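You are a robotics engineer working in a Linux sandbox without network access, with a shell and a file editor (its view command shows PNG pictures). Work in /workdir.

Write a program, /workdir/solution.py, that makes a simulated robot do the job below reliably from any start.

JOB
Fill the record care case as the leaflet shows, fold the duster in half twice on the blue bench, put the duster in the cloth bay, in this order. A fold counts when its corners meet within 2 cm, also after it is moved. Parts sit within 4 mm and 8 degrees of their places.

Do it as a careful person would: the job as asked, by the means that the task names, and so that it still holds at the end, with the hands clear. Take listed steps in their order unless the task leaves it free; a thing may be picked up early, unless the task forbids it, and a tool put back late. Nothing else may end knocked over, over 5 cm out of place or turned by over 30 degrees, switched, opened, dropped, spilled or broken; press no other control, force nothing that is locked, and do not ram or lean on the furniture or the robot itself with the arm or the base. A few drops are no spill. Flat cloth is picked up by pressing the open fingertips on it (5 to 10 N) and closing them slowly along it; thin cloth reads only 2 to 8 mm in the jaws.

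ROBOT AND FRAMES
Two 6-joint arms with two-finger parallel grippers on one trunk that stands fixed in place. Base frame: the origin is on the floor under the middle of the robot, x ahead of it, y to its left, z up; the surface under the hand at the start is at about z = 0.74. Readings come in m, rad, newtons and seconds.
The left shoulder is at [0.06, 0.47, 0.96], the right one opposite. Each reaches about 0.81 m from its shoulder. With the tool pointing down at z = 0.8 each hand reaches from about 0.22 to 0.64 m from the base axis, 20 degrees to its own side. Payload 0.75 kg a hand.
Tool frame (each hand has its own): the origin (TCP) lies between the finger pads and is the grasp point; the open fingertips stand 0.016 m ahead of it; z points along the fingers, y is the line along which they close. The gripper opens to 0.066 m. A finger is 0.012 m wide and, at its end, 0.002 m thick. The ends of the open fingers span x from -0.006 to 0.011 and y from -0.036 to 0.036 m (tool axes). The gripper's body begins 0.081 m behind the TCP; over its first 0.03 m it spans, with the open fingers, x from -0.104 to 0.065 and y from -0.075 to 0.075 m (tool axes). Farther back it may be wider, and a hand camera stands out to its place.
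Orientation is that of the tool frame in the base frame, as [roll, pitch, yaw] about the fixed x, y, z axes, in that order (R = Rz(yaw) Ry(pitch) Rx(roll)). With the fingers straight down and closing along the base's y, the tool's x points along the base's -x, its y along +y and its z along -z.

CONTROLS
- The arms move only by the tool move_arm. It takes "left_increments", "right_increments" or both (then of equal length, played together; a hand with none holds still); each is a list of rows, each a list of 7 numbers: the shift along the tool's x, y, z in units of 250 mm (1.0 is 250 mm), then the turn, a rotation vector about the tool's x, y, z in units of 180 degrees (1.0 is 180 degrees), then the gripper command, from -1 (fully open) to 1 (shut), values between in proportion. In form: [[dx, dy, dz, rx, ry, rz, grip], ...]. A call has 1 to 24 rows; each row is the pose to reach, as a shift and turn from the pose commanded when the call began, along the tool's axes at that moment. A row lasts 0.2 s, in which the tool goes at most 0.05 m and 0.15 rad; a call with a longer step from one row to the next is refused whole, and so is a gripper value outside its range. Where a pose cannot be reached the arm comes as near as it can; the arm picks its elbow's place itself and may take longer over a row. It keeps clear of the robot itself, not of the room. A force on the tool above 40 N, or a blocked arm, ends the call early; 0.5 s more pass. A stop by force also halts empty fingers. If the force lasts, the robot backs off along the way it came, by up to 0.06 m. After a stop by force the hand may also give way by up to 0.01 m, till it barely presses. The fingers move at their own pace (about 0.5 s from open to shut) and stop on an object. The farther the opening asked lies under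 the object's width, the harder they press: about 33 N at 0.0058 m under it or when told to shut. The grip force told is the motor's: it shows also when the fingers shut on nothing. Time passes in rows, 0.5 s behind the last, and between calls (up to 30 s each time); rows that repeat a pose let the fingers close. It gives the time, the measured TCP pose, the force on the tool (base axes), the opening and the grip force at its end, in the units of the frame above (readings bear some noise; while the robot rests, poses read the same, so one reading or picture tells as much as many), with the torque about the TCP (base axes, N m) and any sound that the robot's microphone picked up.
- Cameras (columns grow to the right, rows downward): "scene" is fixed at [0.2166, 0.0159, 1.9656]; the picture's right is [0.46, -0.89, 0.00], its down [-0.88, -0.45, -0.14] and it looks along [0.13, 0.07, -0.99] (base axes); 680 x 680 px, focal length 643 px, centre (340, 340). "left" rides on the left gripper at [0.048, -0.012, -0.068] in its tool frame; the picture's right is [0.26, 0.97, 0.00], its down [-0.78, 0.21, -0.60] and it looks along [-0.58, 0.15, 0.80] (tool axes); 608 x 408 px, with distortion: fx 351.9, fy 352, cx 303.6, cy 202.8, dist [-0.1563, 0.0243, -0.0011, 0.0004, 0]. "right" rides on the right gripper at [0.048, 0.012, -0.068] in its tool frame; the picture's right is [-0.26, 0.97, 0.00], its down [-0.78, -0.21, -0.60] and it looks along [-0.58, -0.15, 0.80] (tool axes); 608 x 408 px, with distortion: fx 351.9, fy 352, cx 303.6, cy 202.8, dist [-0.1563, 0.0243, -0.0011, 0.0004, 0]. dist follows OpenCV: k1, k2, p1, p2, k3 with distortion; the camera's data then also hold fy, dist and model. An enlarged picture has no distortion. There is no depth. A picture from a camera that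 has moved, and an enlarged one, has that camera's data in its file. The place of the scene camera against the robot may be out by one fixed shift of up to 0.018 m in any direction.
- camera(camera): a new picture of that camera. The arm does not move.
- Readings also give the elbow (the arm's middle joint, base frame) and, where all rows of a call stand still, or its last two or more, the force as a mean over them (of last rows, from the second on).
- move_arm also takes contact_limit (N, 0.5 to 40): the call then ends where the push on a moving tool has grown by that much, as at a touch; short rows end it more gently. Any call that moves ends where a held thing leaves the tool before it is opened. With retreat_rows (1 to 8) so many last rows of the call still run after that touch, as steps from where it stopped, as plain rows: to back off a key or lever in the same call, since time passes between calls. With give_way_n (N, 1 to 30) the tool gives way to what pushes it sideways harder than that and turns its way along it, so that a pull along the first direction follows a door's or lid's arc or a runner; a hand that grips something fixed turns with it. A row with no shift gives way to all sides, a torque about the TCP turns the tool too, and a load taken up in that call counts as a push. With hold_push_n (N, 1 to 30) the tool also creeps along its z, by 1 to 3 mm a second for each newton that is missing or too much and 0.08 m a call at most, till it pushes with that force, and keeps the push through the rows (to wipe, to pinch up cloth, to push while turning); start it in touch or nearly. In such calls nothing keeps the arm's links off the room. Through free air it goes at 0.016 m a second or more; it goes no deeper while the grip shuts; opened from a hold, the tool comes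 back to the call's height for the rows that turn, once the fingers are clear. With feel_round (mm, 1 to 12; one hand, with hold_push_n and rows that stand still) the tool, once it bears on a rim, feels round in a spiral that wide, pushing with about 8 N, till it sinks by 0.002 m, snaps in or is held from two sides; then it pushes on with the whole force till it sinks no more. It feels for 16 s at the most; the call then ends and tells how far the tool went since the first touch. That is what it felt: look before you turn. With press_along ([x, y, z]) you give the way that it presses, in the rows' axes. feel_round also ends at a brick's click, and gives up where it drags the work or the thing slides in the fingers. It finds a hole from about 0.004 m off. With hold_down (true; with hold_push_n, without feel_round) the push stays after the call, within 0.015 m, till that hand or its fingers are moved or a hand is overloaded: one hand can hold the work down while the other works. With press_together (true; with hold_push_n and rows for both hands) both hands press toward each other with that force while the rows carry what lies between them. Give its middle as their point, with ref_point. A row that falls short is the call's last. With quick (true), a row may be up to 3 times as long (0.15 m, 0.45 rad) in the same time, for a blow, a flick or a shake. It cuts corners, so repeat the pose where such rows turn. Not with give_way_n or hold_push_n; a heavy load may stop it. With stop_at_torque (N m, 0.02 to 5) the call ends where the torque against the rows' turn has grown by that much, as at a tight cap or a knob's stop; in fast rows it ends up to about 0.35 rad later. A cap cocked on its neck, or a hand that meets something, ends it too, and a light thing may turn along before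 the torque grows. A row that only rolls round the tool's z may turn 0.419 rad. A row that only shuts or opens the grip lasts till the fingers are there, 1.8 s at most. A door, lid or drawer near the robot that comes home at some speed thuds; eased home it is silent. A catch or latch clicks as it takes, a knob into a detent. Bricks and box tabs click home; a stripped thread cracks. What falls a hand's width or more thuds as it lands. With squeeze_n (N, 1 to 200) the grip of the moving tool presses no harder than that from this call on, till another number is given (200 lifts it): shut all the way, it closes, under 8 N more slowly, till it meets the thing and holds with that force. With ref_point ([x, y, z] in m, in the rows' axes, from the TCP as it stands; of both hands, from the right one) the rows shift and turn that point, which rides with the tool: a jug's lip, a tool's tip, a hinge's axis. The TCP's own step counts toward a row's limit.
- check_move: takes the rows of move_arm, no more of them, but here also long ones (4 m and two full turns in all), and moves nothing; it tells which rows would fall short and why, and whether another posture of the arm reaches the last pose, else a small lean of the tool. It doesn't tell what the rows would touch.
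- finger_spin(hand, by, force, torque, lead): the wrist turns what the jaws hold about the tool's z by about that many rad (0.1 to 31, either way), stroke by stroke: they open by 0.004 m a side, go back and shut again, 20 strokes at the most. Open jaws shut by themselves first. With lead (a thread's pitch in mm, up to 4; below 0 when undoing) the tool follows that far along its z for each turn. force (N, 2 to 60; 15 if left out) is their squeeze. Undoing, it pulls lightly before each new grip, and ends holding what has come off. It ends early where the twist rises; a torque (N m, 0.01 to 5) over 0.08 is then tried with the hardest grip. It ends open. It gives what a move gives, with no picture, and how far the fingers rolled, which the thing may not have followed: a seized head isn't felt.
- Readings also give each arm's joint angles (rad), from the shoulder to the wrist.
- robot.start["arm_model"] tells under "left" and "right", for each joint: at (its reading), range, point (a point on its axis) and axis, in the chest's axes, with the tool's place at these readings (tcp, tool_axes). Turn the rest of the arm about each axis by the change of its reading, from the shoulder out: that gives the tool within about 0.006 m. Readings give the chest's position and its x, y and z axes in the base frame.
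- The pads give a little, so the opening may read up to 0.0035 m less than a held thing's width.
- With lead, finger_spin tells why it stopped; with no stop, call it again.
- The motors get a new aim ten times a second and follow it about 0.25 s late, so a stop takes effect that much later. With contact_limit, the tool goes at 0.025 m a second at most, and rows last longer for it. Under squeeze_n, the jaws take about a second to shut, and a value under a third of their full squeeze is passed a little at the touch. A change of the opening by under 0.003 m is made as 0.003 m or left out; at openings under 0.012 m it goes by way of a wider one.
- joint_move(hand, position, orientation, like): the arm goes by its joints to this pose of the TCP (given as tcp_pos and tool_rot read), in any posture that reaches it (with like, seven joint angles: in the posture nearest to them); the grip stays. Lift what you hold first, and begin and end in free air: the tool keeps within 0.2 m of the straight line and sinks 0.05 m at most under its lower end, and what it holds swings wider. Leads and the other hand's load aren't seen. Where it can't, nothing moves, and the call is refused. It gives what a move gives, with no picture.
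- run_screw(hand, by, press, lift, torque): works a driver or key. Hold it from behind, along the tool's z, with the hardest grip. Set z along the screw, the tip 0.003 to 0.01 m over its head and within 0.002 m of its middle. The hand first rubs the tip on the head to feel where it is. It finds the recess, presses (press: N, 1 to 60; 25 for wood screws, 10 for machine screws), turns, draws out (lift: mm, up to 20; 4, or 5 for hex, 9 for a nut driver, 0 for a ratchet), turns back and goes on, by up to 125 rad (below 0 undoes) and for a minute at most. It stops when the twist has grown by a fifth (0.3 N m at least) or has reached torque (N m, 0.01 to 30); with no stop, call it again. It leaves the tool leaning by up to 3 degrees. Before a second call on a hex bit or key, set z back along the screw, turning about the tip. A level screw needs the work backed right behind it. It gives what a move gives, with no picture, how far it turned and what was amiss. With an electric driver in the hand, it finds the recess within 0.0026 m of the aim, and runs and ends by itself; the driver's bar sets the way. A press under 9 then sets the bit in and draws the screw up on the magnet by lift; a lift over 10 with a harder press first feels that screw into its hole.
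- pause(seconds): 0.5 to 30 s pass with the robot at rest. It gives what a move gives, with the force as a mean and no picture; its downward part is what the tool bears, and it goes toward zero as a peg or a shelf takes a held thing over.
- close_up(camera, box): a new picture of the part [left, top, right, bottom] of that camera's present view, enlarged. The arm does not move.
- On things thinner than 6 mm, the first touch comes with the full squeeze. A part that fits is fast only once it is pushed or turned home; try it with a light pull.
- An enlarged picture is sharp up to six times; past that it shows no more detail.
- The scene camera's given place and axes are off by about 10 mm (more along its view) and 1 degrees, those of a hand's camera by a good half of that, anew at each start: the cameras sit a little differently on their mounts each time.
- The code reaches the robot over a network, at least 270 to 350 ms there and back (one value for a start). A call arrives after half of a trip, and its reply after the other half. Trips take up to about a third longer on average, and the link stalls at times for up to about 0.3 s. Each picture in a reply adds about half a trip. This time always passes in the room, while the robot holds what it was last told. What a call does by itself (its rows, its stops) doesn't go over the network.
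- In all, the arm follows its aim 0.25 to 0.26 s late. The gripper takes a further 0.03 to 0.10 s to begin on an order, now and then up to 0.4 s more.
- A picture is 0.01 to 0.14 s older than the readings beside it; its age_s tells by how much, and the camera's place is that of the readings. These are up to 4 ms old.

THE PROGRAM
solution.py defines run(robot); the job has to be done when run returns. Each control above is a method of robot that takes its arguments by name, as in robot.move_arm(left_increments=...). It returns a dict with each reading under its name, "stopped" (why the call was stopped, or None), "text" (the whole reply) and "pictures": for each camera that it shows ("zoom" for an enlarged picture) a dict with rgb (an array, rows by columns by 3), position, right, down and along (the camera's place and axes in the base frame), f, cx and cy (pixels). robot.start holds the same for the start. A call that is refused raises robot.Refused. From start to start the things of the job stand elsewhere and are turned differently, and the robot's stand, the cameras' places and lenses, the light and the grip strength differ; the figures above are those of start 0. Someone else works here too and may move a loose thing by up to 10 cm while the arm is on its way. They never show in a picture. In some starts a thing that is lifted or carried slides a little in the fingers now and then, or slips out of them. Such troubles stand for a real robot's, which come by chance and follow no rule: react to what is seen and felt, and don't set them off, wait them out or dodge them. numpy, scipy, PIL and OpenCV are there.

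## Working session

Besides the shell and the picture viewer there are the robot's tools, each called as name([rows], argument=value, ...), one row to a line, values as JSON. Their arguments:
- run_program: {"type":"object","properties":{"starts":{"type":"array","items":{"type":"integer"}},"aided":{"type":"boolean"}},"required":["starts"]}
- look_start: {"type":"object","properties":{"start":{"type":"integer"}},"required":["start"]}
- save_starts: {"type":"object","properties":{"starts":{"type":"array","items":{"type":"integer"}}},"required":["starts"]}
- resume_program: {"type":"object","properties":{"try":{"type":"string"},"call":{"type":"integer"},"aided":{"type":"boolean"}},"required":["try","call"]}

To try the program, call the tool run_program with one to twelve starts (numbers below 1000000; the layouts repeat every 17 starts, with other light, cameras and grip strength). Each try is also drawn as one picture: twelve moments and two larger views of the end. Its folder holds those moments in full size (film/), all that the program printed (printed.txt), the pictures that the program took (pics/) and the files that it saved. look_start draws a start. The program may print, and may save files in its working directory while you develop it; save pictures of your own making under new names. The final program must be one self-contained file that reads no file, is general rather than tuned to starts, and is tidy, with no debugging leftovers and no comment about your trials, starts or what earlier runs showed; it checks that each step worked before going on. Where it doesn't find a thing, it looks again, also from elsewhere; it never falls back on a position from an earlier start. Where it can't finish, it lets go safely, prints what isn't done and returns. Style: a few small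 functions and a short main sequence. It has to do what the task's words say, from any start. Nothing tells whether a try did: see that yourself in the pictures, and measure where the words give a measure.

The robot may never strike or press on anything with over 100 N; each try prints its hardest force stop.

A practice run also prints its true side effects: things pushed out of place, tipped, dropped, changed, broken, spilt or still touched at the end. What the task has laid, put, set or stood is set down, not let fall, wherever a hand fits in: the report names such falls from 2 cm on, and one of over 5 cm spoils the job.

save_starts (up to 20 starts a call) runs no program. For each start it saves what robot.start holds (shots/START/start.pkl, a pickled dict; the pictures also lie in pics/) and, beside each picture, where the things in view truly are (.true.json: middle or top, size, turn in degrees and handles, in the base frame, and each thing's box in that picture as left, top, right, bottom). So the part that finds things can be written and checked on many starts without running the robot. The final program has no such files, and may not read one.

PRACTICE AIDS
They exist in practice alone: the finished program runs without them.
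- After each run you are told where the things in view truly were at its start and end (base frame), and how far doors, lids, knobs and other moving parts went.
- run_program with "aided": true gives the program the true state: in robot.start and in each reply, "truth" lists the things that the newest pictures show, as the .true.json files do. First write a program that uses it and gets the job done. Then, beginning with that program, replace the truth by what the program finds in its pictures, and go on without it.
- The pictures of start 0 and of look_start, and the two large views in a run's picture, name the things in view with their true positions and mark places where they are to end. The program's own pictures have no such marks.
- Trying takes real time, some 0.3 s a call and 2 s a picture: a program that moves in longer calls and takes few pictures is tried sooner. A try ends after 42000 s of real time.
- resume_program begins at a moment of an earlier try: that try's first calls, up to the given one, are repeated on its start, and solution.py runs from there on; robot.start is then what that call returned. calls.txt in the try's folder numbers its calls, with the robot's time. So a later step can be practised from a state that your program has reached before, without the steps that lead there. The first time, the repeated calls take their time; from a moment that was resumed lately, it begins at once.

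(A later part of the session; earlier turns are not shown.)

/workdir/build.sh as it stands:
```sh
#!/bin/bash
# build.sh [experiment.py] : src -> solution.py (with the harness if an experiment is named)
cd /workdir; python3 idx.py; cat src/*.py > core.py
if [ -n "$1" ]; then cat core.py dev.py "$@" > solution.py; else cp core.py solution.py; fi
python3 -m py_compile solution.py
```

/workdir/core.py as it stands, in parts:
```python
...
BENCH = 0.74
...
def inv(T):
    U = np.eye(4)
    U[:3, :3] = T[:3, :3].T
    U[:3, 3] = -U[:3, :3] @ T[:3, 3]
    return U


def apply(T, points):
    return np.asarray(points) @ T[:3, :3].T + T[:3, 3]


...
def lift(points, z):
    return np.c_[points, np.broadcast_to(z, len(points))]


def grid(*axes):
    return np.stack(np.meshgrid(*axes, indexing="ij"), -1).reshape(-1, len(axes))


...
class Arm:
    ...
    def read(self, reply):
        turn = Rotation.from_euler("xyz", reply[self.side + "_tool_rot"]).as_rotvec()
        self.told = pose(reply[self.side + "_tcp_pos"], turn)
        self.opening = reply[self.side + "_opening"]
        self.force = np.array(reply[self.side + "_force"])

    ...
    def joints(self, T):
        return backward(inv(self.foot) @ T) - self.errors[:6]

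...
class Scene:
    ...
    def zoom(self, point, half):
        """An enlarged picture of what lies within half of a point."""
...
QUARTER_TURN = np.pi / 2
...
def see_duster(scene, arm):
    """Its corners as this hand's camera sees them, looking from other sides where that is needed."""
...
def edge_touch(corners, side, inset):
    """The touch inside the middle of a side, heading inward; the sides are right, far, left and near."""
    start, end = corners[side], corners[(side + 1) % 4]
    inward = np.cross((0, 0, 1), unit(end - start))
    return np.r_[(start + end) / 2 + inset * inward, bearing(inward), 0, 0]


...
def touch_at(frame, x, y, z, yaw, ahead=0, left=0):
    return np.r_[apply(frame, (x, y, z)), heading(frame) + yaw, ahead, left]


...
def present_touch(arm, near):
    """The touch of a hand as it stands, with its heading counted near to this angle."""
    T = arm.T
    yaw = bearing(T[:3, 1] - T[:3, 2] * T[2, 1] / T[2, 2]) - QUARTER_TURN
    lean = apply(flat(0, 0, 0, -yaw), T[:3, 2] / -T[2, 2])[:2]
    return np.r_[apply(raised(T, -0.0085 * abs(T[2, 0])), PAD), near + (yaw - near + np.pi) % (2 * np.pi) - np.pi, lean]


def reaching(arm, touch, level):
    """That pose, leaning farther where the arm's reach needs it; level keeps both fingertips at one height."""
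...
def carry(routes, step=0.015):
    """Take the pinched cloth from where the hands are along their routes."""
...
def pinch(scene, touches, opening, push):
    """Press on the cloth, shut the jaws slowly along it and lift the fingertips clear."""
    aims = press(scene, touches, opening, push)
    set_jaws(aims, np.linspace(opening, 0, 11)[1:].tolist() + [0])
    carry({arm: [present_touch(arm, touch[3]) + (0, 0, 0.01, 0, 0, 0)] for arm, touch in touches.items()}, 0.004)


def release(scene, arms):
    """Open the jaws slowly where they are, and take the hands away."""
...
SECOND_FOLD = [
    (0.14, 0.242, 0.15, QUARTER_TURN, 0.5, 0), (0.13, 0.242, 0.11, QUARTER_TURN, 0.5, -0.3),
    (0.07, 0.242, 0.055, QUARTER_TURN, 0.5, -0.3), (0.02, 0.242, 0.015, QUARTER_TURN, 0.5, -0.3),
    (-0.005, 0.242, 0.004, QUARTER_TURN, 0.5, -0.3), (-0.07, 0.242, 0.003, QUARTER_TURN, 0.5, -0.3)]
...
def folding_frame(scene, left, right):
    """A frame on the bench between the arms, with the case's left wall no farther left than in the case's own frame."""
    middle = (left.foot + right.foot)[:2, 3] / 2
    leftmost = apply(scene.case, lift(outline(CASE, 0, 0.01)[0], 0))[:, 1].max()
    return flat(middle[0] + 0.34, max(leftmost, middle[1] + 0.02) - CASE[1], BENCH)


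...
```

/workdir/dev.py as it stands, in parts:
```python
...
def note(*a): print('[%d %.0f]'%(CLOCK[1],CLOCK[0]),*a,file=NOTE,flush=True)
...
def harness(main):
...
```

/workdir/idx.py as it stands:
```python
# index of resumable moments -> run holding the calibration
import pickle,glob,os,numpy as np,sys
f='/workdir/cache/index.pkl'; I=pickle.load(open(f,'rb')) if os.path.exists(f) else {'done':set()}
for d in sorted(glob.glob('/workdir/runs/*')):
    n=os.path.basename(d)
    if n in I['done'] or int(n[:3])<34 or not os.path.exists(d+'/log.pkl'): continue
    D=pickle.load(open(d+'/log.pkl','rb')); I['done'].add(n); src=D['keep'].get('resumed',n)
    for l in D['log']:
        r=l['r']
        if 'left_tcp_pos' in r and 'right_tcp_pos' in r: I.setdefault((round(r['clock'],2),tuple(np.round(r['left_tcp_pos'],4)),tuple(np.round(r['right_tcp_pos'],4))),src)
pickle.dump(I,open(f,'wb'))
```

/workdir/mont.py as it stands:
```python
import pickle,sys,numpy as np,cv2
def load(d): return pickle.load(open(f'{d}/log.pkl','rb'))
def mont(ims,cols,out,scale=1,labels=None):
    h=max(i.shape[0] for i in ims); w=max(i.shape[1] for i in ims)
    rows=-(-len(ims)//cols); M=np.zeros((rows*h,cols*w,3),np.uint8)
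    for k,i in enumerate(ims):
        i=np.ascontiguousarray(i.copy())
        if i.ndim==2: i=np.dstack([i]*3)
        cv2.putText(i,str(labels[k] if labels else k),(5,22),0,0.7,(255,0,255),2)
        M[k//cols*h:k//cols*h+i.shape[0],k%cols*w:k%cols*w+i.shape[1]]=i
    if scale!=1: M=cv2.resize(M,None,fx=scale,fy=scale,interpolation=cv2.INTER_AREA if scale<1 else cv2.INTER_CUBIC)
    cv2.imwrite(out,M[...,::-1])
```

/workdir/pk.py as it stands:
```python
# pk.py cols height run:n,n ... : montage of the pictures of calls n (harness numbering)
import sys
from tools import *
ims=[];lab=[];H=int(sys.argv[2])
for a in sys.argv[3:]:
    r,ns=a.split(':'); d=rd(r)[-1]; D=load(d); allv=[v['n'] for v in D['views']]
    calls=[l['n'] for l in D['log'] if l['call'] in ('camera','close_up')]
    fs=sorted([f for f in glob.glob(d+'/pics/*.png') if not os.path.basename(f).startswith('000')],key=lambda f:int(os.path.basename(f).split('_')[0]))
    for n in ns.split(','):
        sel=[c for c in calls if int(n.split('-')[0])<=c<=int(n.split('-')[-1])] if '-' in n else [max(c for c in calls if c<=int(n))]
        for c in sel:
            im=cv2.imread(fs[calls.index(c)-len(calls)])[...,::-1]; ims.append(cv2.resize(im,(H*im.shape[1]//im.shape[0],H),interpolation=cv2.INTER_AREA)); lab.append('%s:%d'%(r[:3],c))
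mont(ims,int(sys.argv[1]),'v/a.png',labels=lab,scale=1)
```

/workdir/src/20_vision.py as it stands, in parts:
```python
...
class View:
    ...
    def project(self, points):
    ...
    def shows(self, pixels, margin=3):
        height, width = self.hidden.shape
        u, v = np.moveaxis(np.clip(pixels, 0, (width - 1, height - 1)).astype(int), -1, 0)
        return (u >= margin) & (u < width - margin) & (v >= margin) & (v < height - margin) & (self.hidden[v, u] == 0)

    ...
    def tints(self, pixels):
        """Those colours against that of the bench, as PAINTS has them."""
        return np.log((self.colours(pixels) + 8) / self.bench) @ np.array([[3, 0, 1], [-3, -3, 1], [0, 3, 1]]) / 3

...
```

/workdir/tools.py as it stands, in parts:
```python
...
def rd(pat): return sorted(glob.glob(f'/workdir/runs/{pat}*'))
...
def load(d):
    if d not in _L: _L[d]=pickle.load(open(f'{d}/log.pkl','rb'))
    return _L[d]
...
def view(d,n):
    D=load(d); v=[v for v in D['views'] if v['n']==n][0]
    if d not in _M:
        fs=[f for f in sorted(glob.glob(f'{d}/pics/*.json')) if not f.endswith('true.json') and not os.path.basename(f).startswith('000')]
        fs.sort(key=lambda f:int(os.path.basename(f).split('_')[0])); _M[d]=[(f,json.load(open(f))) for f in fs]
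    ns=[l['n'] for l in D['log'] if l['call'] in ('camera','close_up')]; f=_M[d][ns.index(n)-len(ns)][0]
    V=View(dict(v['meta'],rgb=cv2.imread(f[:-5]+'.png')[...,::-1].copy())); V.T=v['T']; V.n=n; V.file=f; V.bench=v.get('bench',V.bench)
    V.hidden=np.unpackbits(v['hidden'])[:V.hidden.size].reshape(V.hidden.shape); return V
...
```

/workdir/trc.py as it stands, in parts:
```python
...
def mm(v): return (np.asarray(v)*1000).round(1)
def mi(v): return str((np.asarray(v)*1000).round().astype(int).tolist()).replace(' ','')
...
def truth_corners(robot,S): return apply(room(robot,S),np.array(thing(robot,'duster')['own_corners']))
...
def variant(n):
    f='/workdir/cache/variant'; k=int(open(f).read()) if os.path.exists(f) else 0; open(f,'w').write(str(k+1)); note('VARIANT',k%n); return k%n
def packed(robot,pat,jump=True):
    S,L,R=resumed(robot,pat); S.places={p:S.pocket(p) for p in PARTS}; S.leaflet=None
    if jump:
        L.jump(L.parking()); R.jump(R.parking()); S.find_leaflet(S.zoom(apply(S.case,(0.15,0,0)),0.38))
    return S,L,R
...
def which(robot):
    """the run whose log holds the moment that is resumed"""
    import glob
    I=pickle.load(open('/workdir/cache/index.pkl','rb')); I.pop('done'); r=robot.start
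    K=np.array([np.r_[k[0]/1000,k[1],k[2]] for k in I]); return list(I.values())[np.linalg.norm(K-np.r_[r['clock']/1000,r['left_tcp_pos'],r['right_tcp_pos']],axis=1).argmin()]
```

View /workdir/v/a.png

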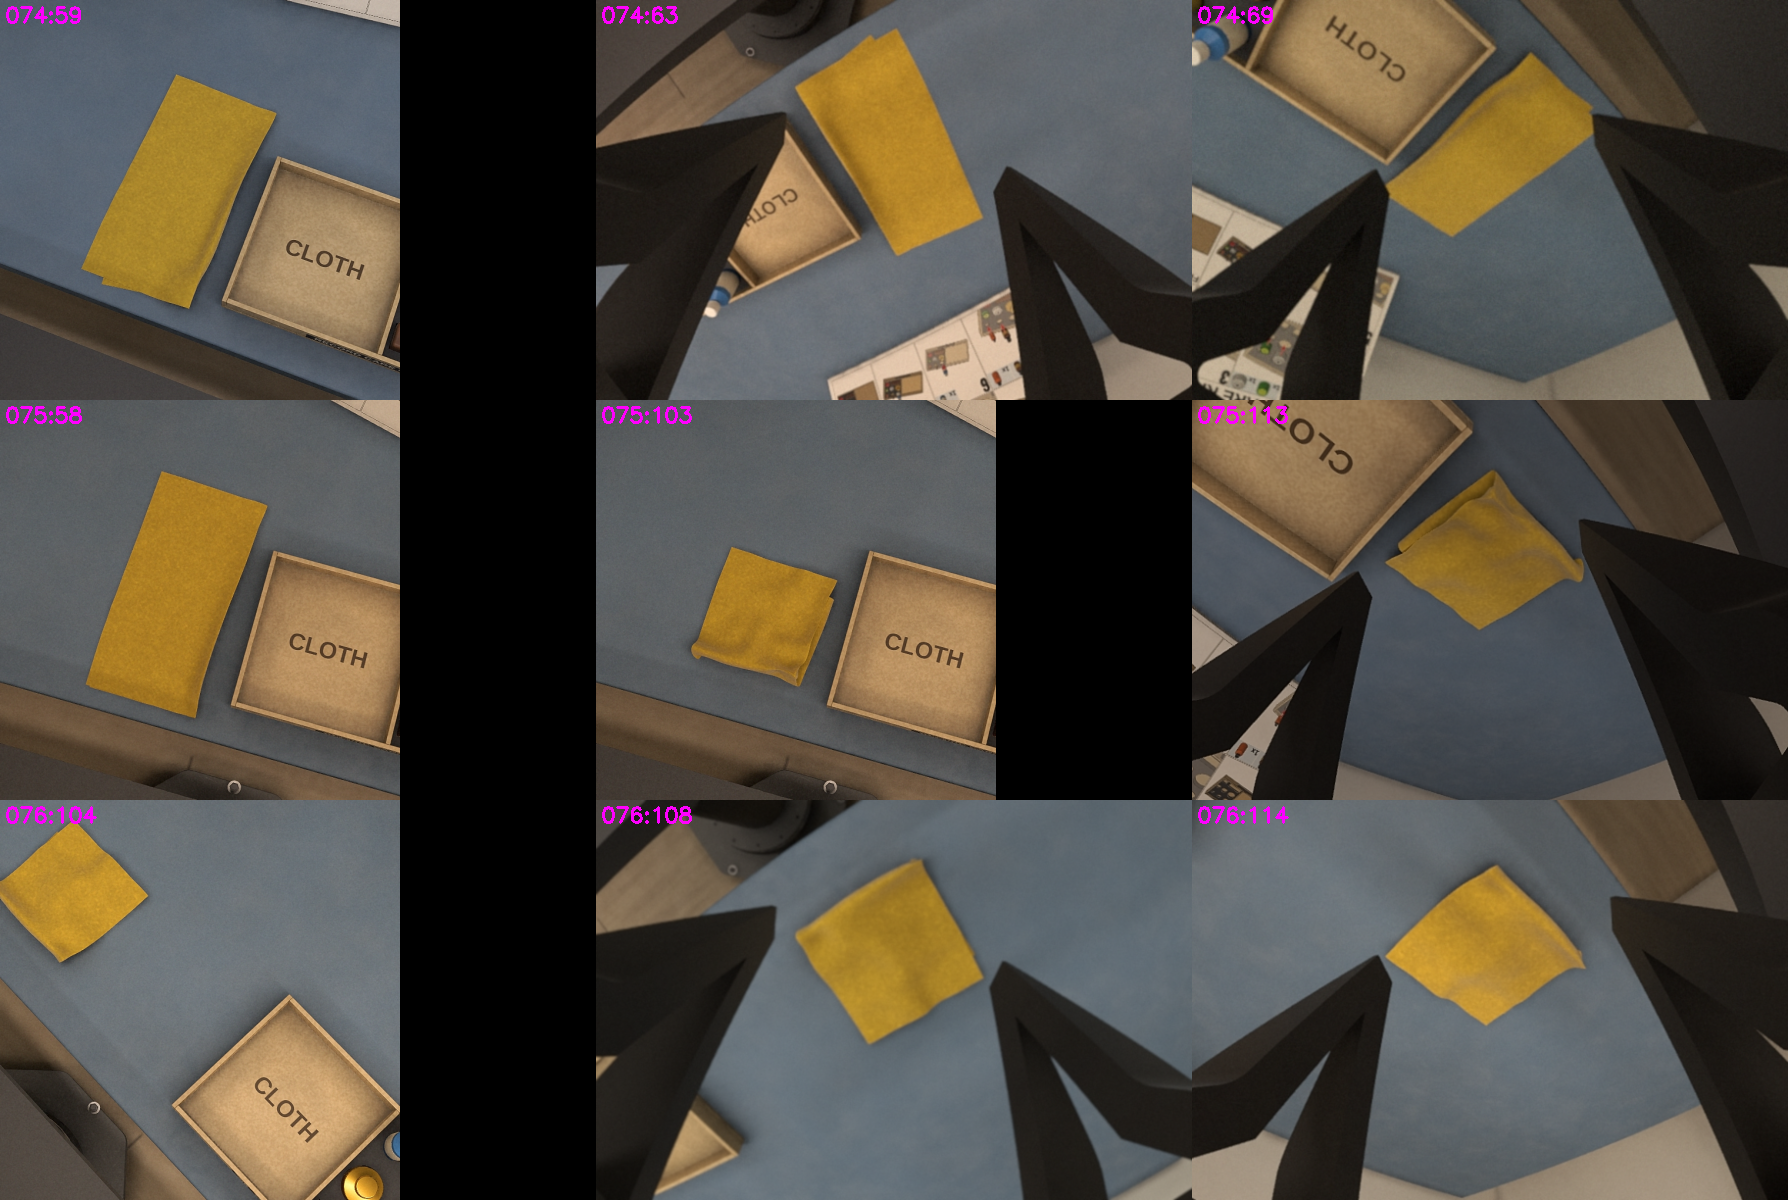

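```bash
cd /workdir
cat > e45.py <<'E'
def tips(S,*arms): return [mi(apply(inv(S.case),present_touch(a,0)[:3])) for a in arms]
def trace(S,L,R,label=''):
    v=S.zoom(apply(S.case,(0.05,0.3+(folding_frame(S,L,R)[1,3]-S.case[1,3]),0.04)),0.17); c=truth_corners(S.robot,S)
    note(label,'R,L',*tips(S,R,L),'corners',mi(apply(inv(S.case),c)),mm(R.opening),mm(L.opening))
def fold2(S,L,R,route=SECOND_FOLD,leans=(0.5,-0.25),opening=0.045,push=16,bias=(0,0),inset=(0.012,0.012),watch=True):
    c=see_duster(S,L); touches={R:edge_touch(see_duster(S,R),0,inset[0]),L:edge_touch(c,2,inset[1])}
    touches[L][3]=touches[R][3]; touches[R][4],touches[L][4]=leans; touches[R][0]+=bias[0]; touches[L][0]+=bias[1]
    pinch(S,touches,opening,push); trace(S,L,R,'pinched')
    lifted={arm: present_touch(arm, QUARTER_TURN) + (0, 0, 0.15, 0, 0, 0) for arm in touches}
    carry({arm: [touch] for arm, touch in lifted.items()}); trace(S,L,R,'lifted')
    for arm, touch in lifted.items(): arm.trim = arm.trim + arm.joints(reaching(arm, touch, False)) - arm.q
    width = np.linalg.norm((lifted[L] - lifted[R])[:2]); route = [touch_at(folding_frame(S,L,R), *touch) for touch in route]
    for part in ([[t] for t in route] if watch else [route]):
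        carry({R: part, L: [t + (width * np.cos(t[3]), width * np.sin(t[3]), 0, 0, leans[1] - t[4], 0) for t in part]}); trace(S,L,R)
    release(S,[L,R])
def main(robot):
    S,L,R=packed(robot,which(robot)); fold2(S,L,R)
run=harness(main)
E
./build.sh trc.py e45.py; grep -n "" runs/075_start10/calls.txt | sed -n 300,306p | cut -c1-100
```

```text
300:300 783.7 s move_arm
301:301 789.5 s move_arm
302:302 793.2 s move_arm
303:303 793.5 s close_up
304:304 794.1 s camera
305:305 800.1 s move_arm
306:306 801.7 s move_arm
```

resume_program(try="075_start10", call=303, aided=true)

```text
start 10: the program ran to its end; ended at 923 s after 58 calls; force stops 0; side effects: none; picture: runs/077_start10/film.png
truly, at the start (base frame, m): wash bottle middle [0.626, -0.09, 0.788], turned -96.0 degrees; stylus fluid bottle middle [0.606, -0.249, 0.771], turned -94.0 degrees; stylus brush middle [0.486, -0.365, 0.761], turned -86.0 degrees; record weight middle [0.555, -0.09, 0.762], turned -82.0 degrees; single adapter middle [0.629, -0.156, 0.754], turned -88.0 degrees; bubble level middle [0.549, -0.235, 0.753], turned -74.0 degrees; record brush middle [0.542, 0.041, 0.755], turned -88.0 degrees; spare stylus pod middle [0.611, -0.318, 0.756], turned -96.0 degrees; duster middle [0.47, 0.271, 0.742], its own corners [[0.301, 0.39, 0.741], [0.341, 0.115, 0.741], [0.637, 0.146, 0.741], [0.594, 0.439, 0.741]], 98% lying open; blue bench top [0.625, 0.1, 0.74], turned -90.0 degrees; cloth bay top [0.4, -0.071, 0.746], turned -90.0 degrees; record care case middle [0.4, -0.155, 0.755], turned -90.0 degrees
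truly, at the end (base frame, m): wash bottle middle [0.467, -0.202, 0.794], turned -51.0 degrees; stylus fluid bottle middle [0.467, -0.256, 0.777], turned -108.0 degrees; stylus brush middle [0.466, -0.308, 0.767], turned -85.0 degrees; record weight middle [0.4, -0.204, 0.768], turned -52.0 degrees; single adapter middle [0.401, -0.263, 0.76], turned 153.0 degrees; bubble level middle [0.4, -0.312, 0.759], turned 16.0 degrees; record brush middle [0.335, -0.225, 0.761], turned -90.0 degrees; spare stylus pod middle [0.334, -0.309, 0.762], turned 1.0 degrees; duster middle [0.387, 0.138, 0.746], its own corners [[0.469, 0.205, 0.744], [0.426, 0.209, 0.741], [0.457, 0.203, 0.741], [0.467, 0.2, 0.743]], 25% lying open; blue bench top [0.625, 0.1, 0.74], turned -90.0 degrees; cloth bay top [0.4, -0.071, 0.746], turned -90.0 degrees
```

```bash
cd /workdir && cat > nt.sh <<'E'
#!/bin/bash
# nt.sh [count] [pattern] : notes of the newest runs
for d in $(ls -d /workdir/runs/* | tail -${1:-1}); do echo == $(basename $d); grep -v "left the tool\|cpu\|^  \|Traceback" $d/notes.txt | grep -E "${2:-.}" | sed 's/np.float64//g' | cut -c1-170; done
E
chmod +x nt.sh; ./nt.sh
```

```text
== 077_start10
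[9 813] see l [[-128,227],[168,209],[177,358],[-125,373]] spans [[297,302],[146,150]] off [[-3,0],[1,-3],[-1,-9],[-5,0]]
[15 831] see r [[-128,237],[168,212],[176,359],[-125,375]] spans [[297,302],[138,147]] off [[-2,-1],[1,-5],[0,-11],[-4,-1]]
[19 850] pressed [('r', '[2,4,3]', 'roll', (-0.003), 'lean', 0.52, 26.0), ('l', '[2,0,1]', 'roll', (-0.002), 'lean', -0.26, 28.0)]
[33 873] pinched [('r', 2.2), ('l', 2.8)]
[34 873] pinched R,L [23,242,6] [29,352,8] corners [[162,355,2],[-100,368,1],[-104,365,1],[162,354,1]] 2.2 2.8
[36 877] lifted R,L [23,240,148] [26,354,154] corners [[40,363,21],[3,368,27],[11,367,19],[37,366,20]] 2.2 2.8
[38 881]  R,L [136,243,156] [139,351,151] corners [[140,336,18],[122,348,20],[128,346,15],[137,339,16]] 2.2 2.8
[40 884]  R,L [125,243,110] [130,352,111] corners [[139,350,1],[114,356,1],[130,353,1],[136,349,1]] 2.2 2.8
[42 888]  R,L [67,245,62] [72,352,57] corners [[142,352,4],[117,358,1],[134,357,1],[138,350,2]] 2.2 2.8
[44 891]  R,L [16,246,18] [21,352,15] corners [[149,361,4],[115,359,1],[135,358,1],[144,355,2]] 2.2 2.8
[46 893]  R,L [-7,247,10] [-2,352,7] corners [[131,363,4],[88,365,1],[118,360,1],[127,358,2]] 2.2 2.8
[48 896]  R,L [-72,247,8] [-66,352,6] corners [[67,361,4],[24,364,1],[55,358,1],[64,356,3]] 2.2 2.8
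[58 923] TRUE released [[69,360,4],[26,364,1],[57,358,1],[67,355,3]] d [43 13  5 32 42 11] top 0.768
```

```bash
cd /workdir && python3 pk.py 4 420 077:34-58
```

```text
(no output)
```

View /workdir/v/a.png

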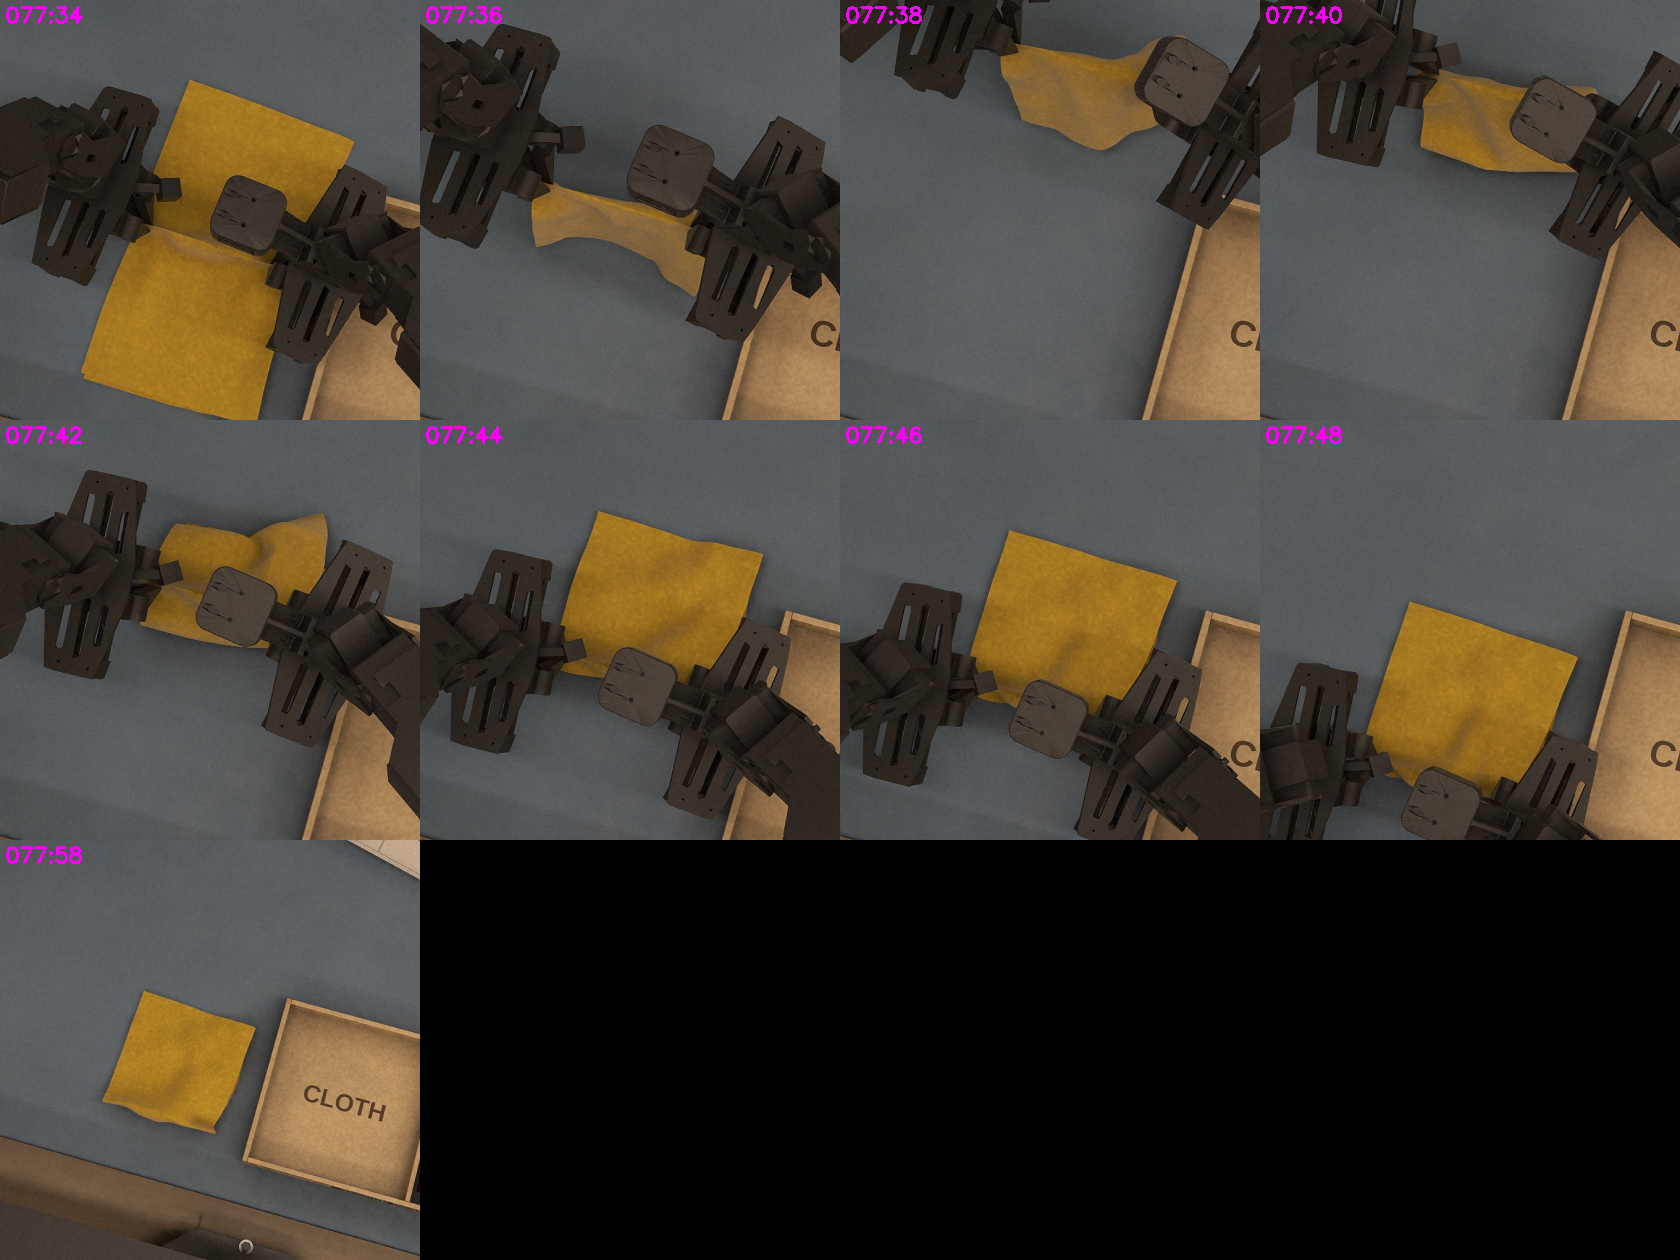

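```bash
cd /workdir && python3 - <<'E'
s=open('e45.py').read()
s=s.replace("watch=True):","watch=True,stretch=0.004):").replace("[:2]); route =","[:2])+stretch; route =")
s=s[:s.index('def main')]
open('f2.py','w').write(s)
E
cat > e45.py <<'E'
Q=QUARTER_TURN
ARC=[(0.145,0.242,0.145,Q,0.5,-0.2),(0.105,0.242,0.125,Q,0.5,-0.3),(0.055,0.242,0.095,Q,0.5,-0.3),(0.005,0.242,0.06,Q,0.5,-0.3),(-0.04,0.242,0.025,Q,0.5,-0.3),(-0.075,0.242,0.004,Q,0.5,-0.3)]
EDGE=[(-0.155,0.242,0.15,Q,0.5,0),(-0.155,0.242,0.03,Q,0.5,0.1),(-0.12,0.242,0.012,Q,0.5,0.3),(-0.06,0.242,0.008,Q,0.5,0.3),(0.04,0.242,0.006,Q,0.5,0.3)]
def main(robot):
    V=variant(2); S,L,R=packed(robot,which(robot)); fold2(S,L,R,[ARC,EDGE][V])
run=harness(main)
E
rm cache/variant; ./build.sh trc.py f2.py e45.py
```

```text
(no output)
```

resume_program(try="075_start10", call=303, aided=true)

```text
start 10: the program ran to its end; ended at 928 s after 57 calls; force stops 0; side effects: none; picture: runs/078_start10/film.png
truly, at the start (base frame, m): wash bottle middle [0.626, -0.09, 0.788], turned -96.0 degrees; stylus fluid bottle middle [0.606, -0.249, 0.771], turned -94.0 degrees; stylus brush middle [0.486, -0.365, 0.761], turned -86.0 degrees; record weight middle [0.555, -0.09, 0.762], turned -82.0 degrees; single adapter middle [0.629, -0.156, 0.754], turned -88.0 degrees; bubble level middle [0.549, -0.235, 0.753], turned -74.0 degrees; record brush middle [0.542, 0.041, 0.755], turned -88.0 degrees; spare stylus pod middle [0.611, -0.318, 0.756], turned -96.0 degrees; duster middle [0.47, 0.271, 0.742], its own corners [[0.301, 0.39, 0.741], [0.341, 0.115, 0.741], [0.637, 0.146, 0.741], [0.594, 0.439, 0.741]], 98% lying open; blue bench top [0.625, 0.1, 0.74], turned -90.0 degrees; cloth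 bay top [0.4, -0.071, 0.746], turned -90.0 degrees; record care case middle [0.4, -0.155, 0.755], turned -90.0 degrees
truly, at the end (base frame, m): wash bottle middle [0.467, -0.202, 0.794], turned -51.0 degrees; stylus fluid bottle middle [0.467, -0.256, 0.777], turned -108.0 degrees; stylus brush middle [0.466, -0.308, 0.767], turned -85.0 degrees; record weight middle [0.4, -0.204, 0.768], turned -52.0 degrees; single adapter middle [0.401, -0.263, 0.76], turned 153.0 degrees; bubble level middle [0.4, -0.312, 0.759], turned 16.0 degrees; record brush middle [0.335, -0.225, 0.761], turned -90.0 degrees; spare stylus pod middle [0.334, -0.309, 0.762], turned 1.0 degrees; duster middle [0.386, 0.14, 0.743], its own corners [[0.461, 0.204, 0.744], [0.449, 0.216, 0.741], [0.458, 0.215, 0.741], [0.46, 0.203, 0.743]], 26% lying open; blue bench top [0.625, 0.1, 0.74], turned -90.0 degrees; cloth bay top [0.4, -0.071, 0.746], turned -90.0 degrees
```

resume_program(try="075_start10", call=303, aided=true)

```text
start 10: the program ran to its end; ended at 921 s after 55 calls; force stops 0; side effects: none; picture: runs/079_start10/film.png
truly, at the start (base frame, m): wash bottle middle [0.626, -0.09, 0.788], turned -96.0 degrees; stylus fluid bottle middle [0.606, -0.249, 0.771], turned -94.0 degrees; stylus brush middle [0.486, -0.365, 0.761], turned -86.0 degrees; record weight middle [0.555, -0.09, 0.762], turned -82.0 degrees; single adapter middle [0.629, -0.156, 0.754], turned -88.0 degrees; bubble level middle [0.549, -0.235, 0.753], turned -74.0 degrees; record brush middle [0.542, 0.041, 0.755], turned -88.0 degrees; spare stylus pod middle [0.611, -0.318, 0.756], turned -96.0 degrees; duster middle [0.47, 0.271, 0.742], its own corners [[0.301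, 0.39, 0.741], [0.341, 0.115, 0.741], [0.637, 0.146, 0.741], [0.594, 0.439, 0.741]], 98% lying open; blue bench top [0.625, 0.1, 0.74], turned -90.0 degrees; cloth bay top [0.4, -0.071, 0.746], turned -90.0 degrees; record care case middle [0.4, -0.155, 0.755], turned -90.0 degrees
truly, at the end (base frame, m): wash bottle middle [0.467, -0.202, 0.794], turned -51.0 degrees; stylus fluid bottle middle [0.467, -0.256, 0.777], turned -108.0 degrees; stylus brush middle [0.466, -0.308, 0.767], turned -85.0 degrees; record weight middle [0.4, -0.204, 0.768], turned -52.0 degrees; single adapter middle [0.401, -0.263, 0.76], turned 153.0 degrees; bubble level middle [0.4, -0.312, 0.759], turned 16.0 degrees; record brush middle [0.335, -0.225, 0.761], turned -90.0 degrees; spare stylus pod middle [0.334, -0.309, 0.762], turned 1.0 degrees; duster middle [0.378, 0.14, 0.747], its own corners [[0.31, 0.206, 0.741], [0.311, 0.214, 0.742], [0.308, 0.215, 0.741], [0.307, 0.202, 0.741]], 24% lying open; blue bench top [0.625, 0.1, 0.74], turned -90.0 degrees; cloth bay top [0.4, -0.071, 0.746], turned -90.0 degrees
```

```bash
cd /workdir && ./nt.sh 2 'R,L|TRUE|REPLY|Err|Unf|Retry'
```

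```text
== 078_start10
[33 872] pinched R,L [23,241,10] [30,350,9] corners [[162,353,2],[-98,374,1],[-102,370,1],[161,353,1]] 1.7 2.8
[35 876] lifted R,L [22,240,153] [29,351,157] corners [[43,357,23],[10,368,29],[17,367,22],[24,357,21]] 1.7 2.8
[37 880]  R,L [140,242,147] [143,353,144] corners [[156,355,11],[132,359,13],[136,367,9],[145,356,9]] 1.7 2.8
[39 884]  R,L [100,243,125] [104,354,124] corners [[130,359,1],[106,365,1],[119,366,1],[127,358,1]] 1.7 2.8
[41 886]  R,L [51,244,97] [53,356,95] corners [[129,353,3],[107,365,1],[122,363,1],[125,352,2]] 1.7 2.8
[43 890]  R,L [2,245,61] [6,357,60] corners [[118,353,4],[99,365,1],[111,363,2],[115,353,2]] 1.7 2.8
[45 892]  R,L [-43,248,28] [-42,358,23] corners [[90,362,4],[72,372,1],[83,371,2],[88,361,3]] 1.7 2.8
[47 895]  R,L [-78,247,4] [-72,356,6] corners [[60,360,4],[48,372,1],[57,371,1],[60,359,3]] 1.7 3.4
[57 927] TRUE released [[61,359,4],[49,371,1],[58,370,1],[60,358,3]] d [17 12  2  9 17 12] top 0.758
== 079_start10
[34 873] pinched R,L [21,242,7] [31,350,9] corners [[163,355,2],[-98,372,1],[-102,368,1],[162,354,1]] 2.2 2.8
[36 878] lifted R,L [20,243,152] [28,351,155] corners [[36,356,21],[20,362,26],[20,359,20],[33,357,20]] 2.2 2.8
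[38 882]  R,L [-159,247,150] [-156,356,153] corners [[-138,362,19],[-159,369,24],[-154,364,17],[-141,364,18]] 2.2 2.8
[40 886]  R,L [-158,248,31] [-154,357,31] corners [[-118,338,-85],[-173,363,-98],[-171,359,-104],[-121,332,-87]] 2.2 2.8
[42 889]  R,L [-125,247,14] [-121,356,12] corners [[-125,340,-74],[-174,362,-86],[-174,361,-89],[-130,334,-76]] 2.2 2.8
[44 892]  R,L [-64,247,12] [-60,356,8] corners [[-155,355,-33],[-175,367,-26],[-175,364,-31],[-160,350,-33]] 2.2 3.1
[46 896]  R,L [32,245,4] [40,353,8] corners [[-92,361,1],[-90,370,2],[-93,370,1],[-94,357,1]] 2.2 3.1
[55 920] TRUE released [[-90,361,1],[-89,369,2],[-92,370,1],[-93,357,1]] d [ 8  9  5  3 13 13] top 0.764
```

```bash
cd /workdir; sed -n 1,75p src/20_vision.py
cat > t32.py <<'E'
from tools import *
def bench_edge(view,case):
    xs, ys = np.arange(0.1, 0.5, 0.002), case[1, 3] + np.arange(-0.2, 0.7, 0.004)
    pixels = view.project(lift(grid(xs, ys), BENCH)).reshape(len(xs), len(ys), 2)
    blue = ((np.abs(view.tints(pixels)) < (0.08, 0.08, 0.4)).all(-1) & view.shows(pixels)).astype(np.uint8)
    blue = cv2.morphologyEx(blue, cv2.MORPH_OPEN, np.ones((7,5)))
    first=xs[blue.argmax(0)][blue.any(0)]
    return np.percentile(first,[10,25,50,75]),blue
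ims=[]
for d in rd('070')+rd('067')+rd('034')+rd('031')+rd('032'):
    D=load(d)
    if 'case' not in D['keep']: continue
    V=view(d,D['views'][0]['n']); c=D['keep']['case']; p,b=bench_edge(V,c); print(d[14:],((p-c[0,3])*1000).round(),end=' | '); ims.append(np.dstack([b*255]*3))
mont(ims,8,'v/a.png')
E
python3 t32.py
```

```text
# ---------------------------------------------------------------- pictures

class View:
    """A picture with its lens and its camera's pose: as told, and as corrected (T)."""

    def __init__(self, picture):
        self.rgb = picture["rgb"]
        self.smooth = cv2.GaussianBlur(self.rgb.astype(np.float32), (0, 0), 0.8)
        self.focal = np.array([picture["f"], picture.get("fy", picture["f"])])
        self.centre = np.array([picture["cx"], picture["cy"]]) - 0.5
        self.dist = np.array(picture.get("dist", np.zeros(5)), float)
        axes = np.column_stack([picture[k] for k in ("right", "down", "along")])
        self.told = self.T = pose(picture["position"], Rotation.from_matrix(axes).as_rotvec())
        self.hidden = np.zeros(self.rgb.shape[:2], np.uint8)
        sample = self.smooth[::8, ::8].reshape(-1, 3) + 8
        blue = sample[:, 2] / sample[:, 0]
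        self.bench = np.median(sample[blue >= np.quantile(blue, 0.7)], axis=0)  # the bluest large thing in a wide view

    def project(self, points):
        d = (points - self.T[:3, 3]) @ self.T[:3, :3]
        depth = np.maximum(d[..., 2], 1e-3)
        x, y = d[..., 0] / depth, d[..., 1] / depth
        k1, k2, p1, p2, k3 = self.dist
        r2 = np.minimum(x * x + y * y, 2.0)
        gain = 1 + r2 * (k1 + r2 * (k2 + r2 * k3))
        bent = [x * gain + 2 * p1 * x * y + p2 * (r2 + 2 * x * x), y * gain + 2 * p2 * x * y + p1 * (r2 + 2 * y * y)]
        return np.stack(bent, -1) * self.focal + self.centre

    def shows(self, pixels, margin=3):
        height, width = self.hidden.shape
        u, v = np.moveaxis(np.clip(pixels, 0, (width - 1, height - 1)).astype(int), -1, 0)
        return (u >= margin) & (u < width - margin) & (v >= margin) & (v < height - margin) & (self.hidden[v, u] == 0)

    def colours(self, pixels):
        """Colours at a table of pixels (rows x columns x 2)."""
        return cv2.remap(self.smooth, pixels.astype(np.float32), None, cv2.INTER_LINEAR, borderMode=cv2.BORDER_REPLICATE)

    def tints(self, pixels):
        """Those colours against that of the bench, as PAINTS has them."""
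        return np.log((self.colours(pixels) + 8) / self.bench) @ np.array([[3, 0, 1], [-3, -3, 1], [0, 3, 1]]) / 3

    def top_view(self, xs, ys, z):
        """The picture as a map of the plane at height z, and where it is known."""
        pixels = self.project(lift(grid(xs, ys), z)).reshape(len(xs), len(ys), 2)
        return self.colours(pixels), self.shows(pixels)


def edge_pixels(view, edges, T):
    """Those edge points of a model at T that the view can see, with their pixels and normals there."""
    points, tangents = edges(apply(inv(T), view.T[:3, 3]))
    pixels = view.project(apply(T, points))
    along = unit(view.project(apply(T, points + 1e-4 * tangents)) - pixels)
    seen = view.shows(pixels)
    return points[seen], pixels[seen], along[seen] @ [[0, -1], [1, 0]]


def find_edges(view, pixels, normals, span, signed):
    """Offset and strength of the sharpest step in colour (signed: rise in red) along each normal."""
    steps = np.arange(-span - 1, span + 1.01, 0.5)
    line = pixels[:, None] + steps[:, None] * normals[:, None]
    side = (normals @ [[0, 1], [-1, 0]])[:, None]
    profile = sum(view.colours(line + k * side) for k in (-1, 0, 1)) / 3
    rise = profile[:, 2:] - profile[:, :-2]
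    rise = rise[..., 0] if signed else np.linalg.norm(rise, axis=-1) / 1.5
    peak = (rise[:, 1:-1] >= rise[:, :-2]) & (rise[:, 1:-1] >= rise[:, 2:])
    merit = peak * np.sqrt(np.maximum(rise[:, 1:-1], 0)) * np.exp(-0.7 * (steps[2:-2] / span) ** 2)
    best = merit.argmax(1)
    a, b, c = (rise[np.arange(len(best)), best + k] for k in range(3))
    offset = steps[best + 2] + 0.25 * np.clip((a - c) / np.minimum(a - 2 * b + c, -1e-6), -1, 1)
    return offset, np.where(merit.max(1) > 0, b, 0)


def align(view, edges, T, sigma, spans, signed=False):
    """Move a model from T, about as far as sigma allows, till its edges lie on those of the picture.
070_start10 [-159. -157. -153. -149.] | 070_start11 [-156. -154. -152. -148.] | 070_start12 [-151. -151. -151. -149.] | 070_start13 [-151. -151. -149. -149.] | 070_start14 [-159. -157. -153. -149.] | 070_start15 [-147. -147. -147. -147.] | 070_start16 [-152. -148. -144. -140.] | 070_start7 [-147. -147. -147. -147.] | 070_start9 [-154. -154. -152. -150.] | 067_start10 [-159. -157. -153. -149.] | 067_start11 [-156. -154. -152. -148.] | 067_start12 [-151. -151. -151. -149.] | 067_start7 [-147. -147. -147. -147.] | 067_start8 [-152. -150. -150. -148.] | 067_start9 [-154. -154. -152. -150.] | 034_start0 [-149. -147. -147. -145.] | 034_start25 [-161. -159. -153. -149.] | 034_start3 [-150. -150. -148. -146.] | 034_start4 [-152. -152. -150. -148.] | 034_start5 [-148. -148. -148. -146.] | 034_start6 [-149. -147. -145. -141.] | 031_start2 [-150. -150. -150. -148.] | 031_start25 [-161. -159. -153. -149.] | 031_start7 [-147. -147. -147. -147.] | 031_start9 [-154. -154. -152. -150.] | 032_start0 [-149. -147. -147. -145.] | 032_start1 [-150. -148. -148. -146.] | 032_start25 [-161. -159. -153. -149.] | 032_start7 [-147. -147. -147. -147.] |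 
```

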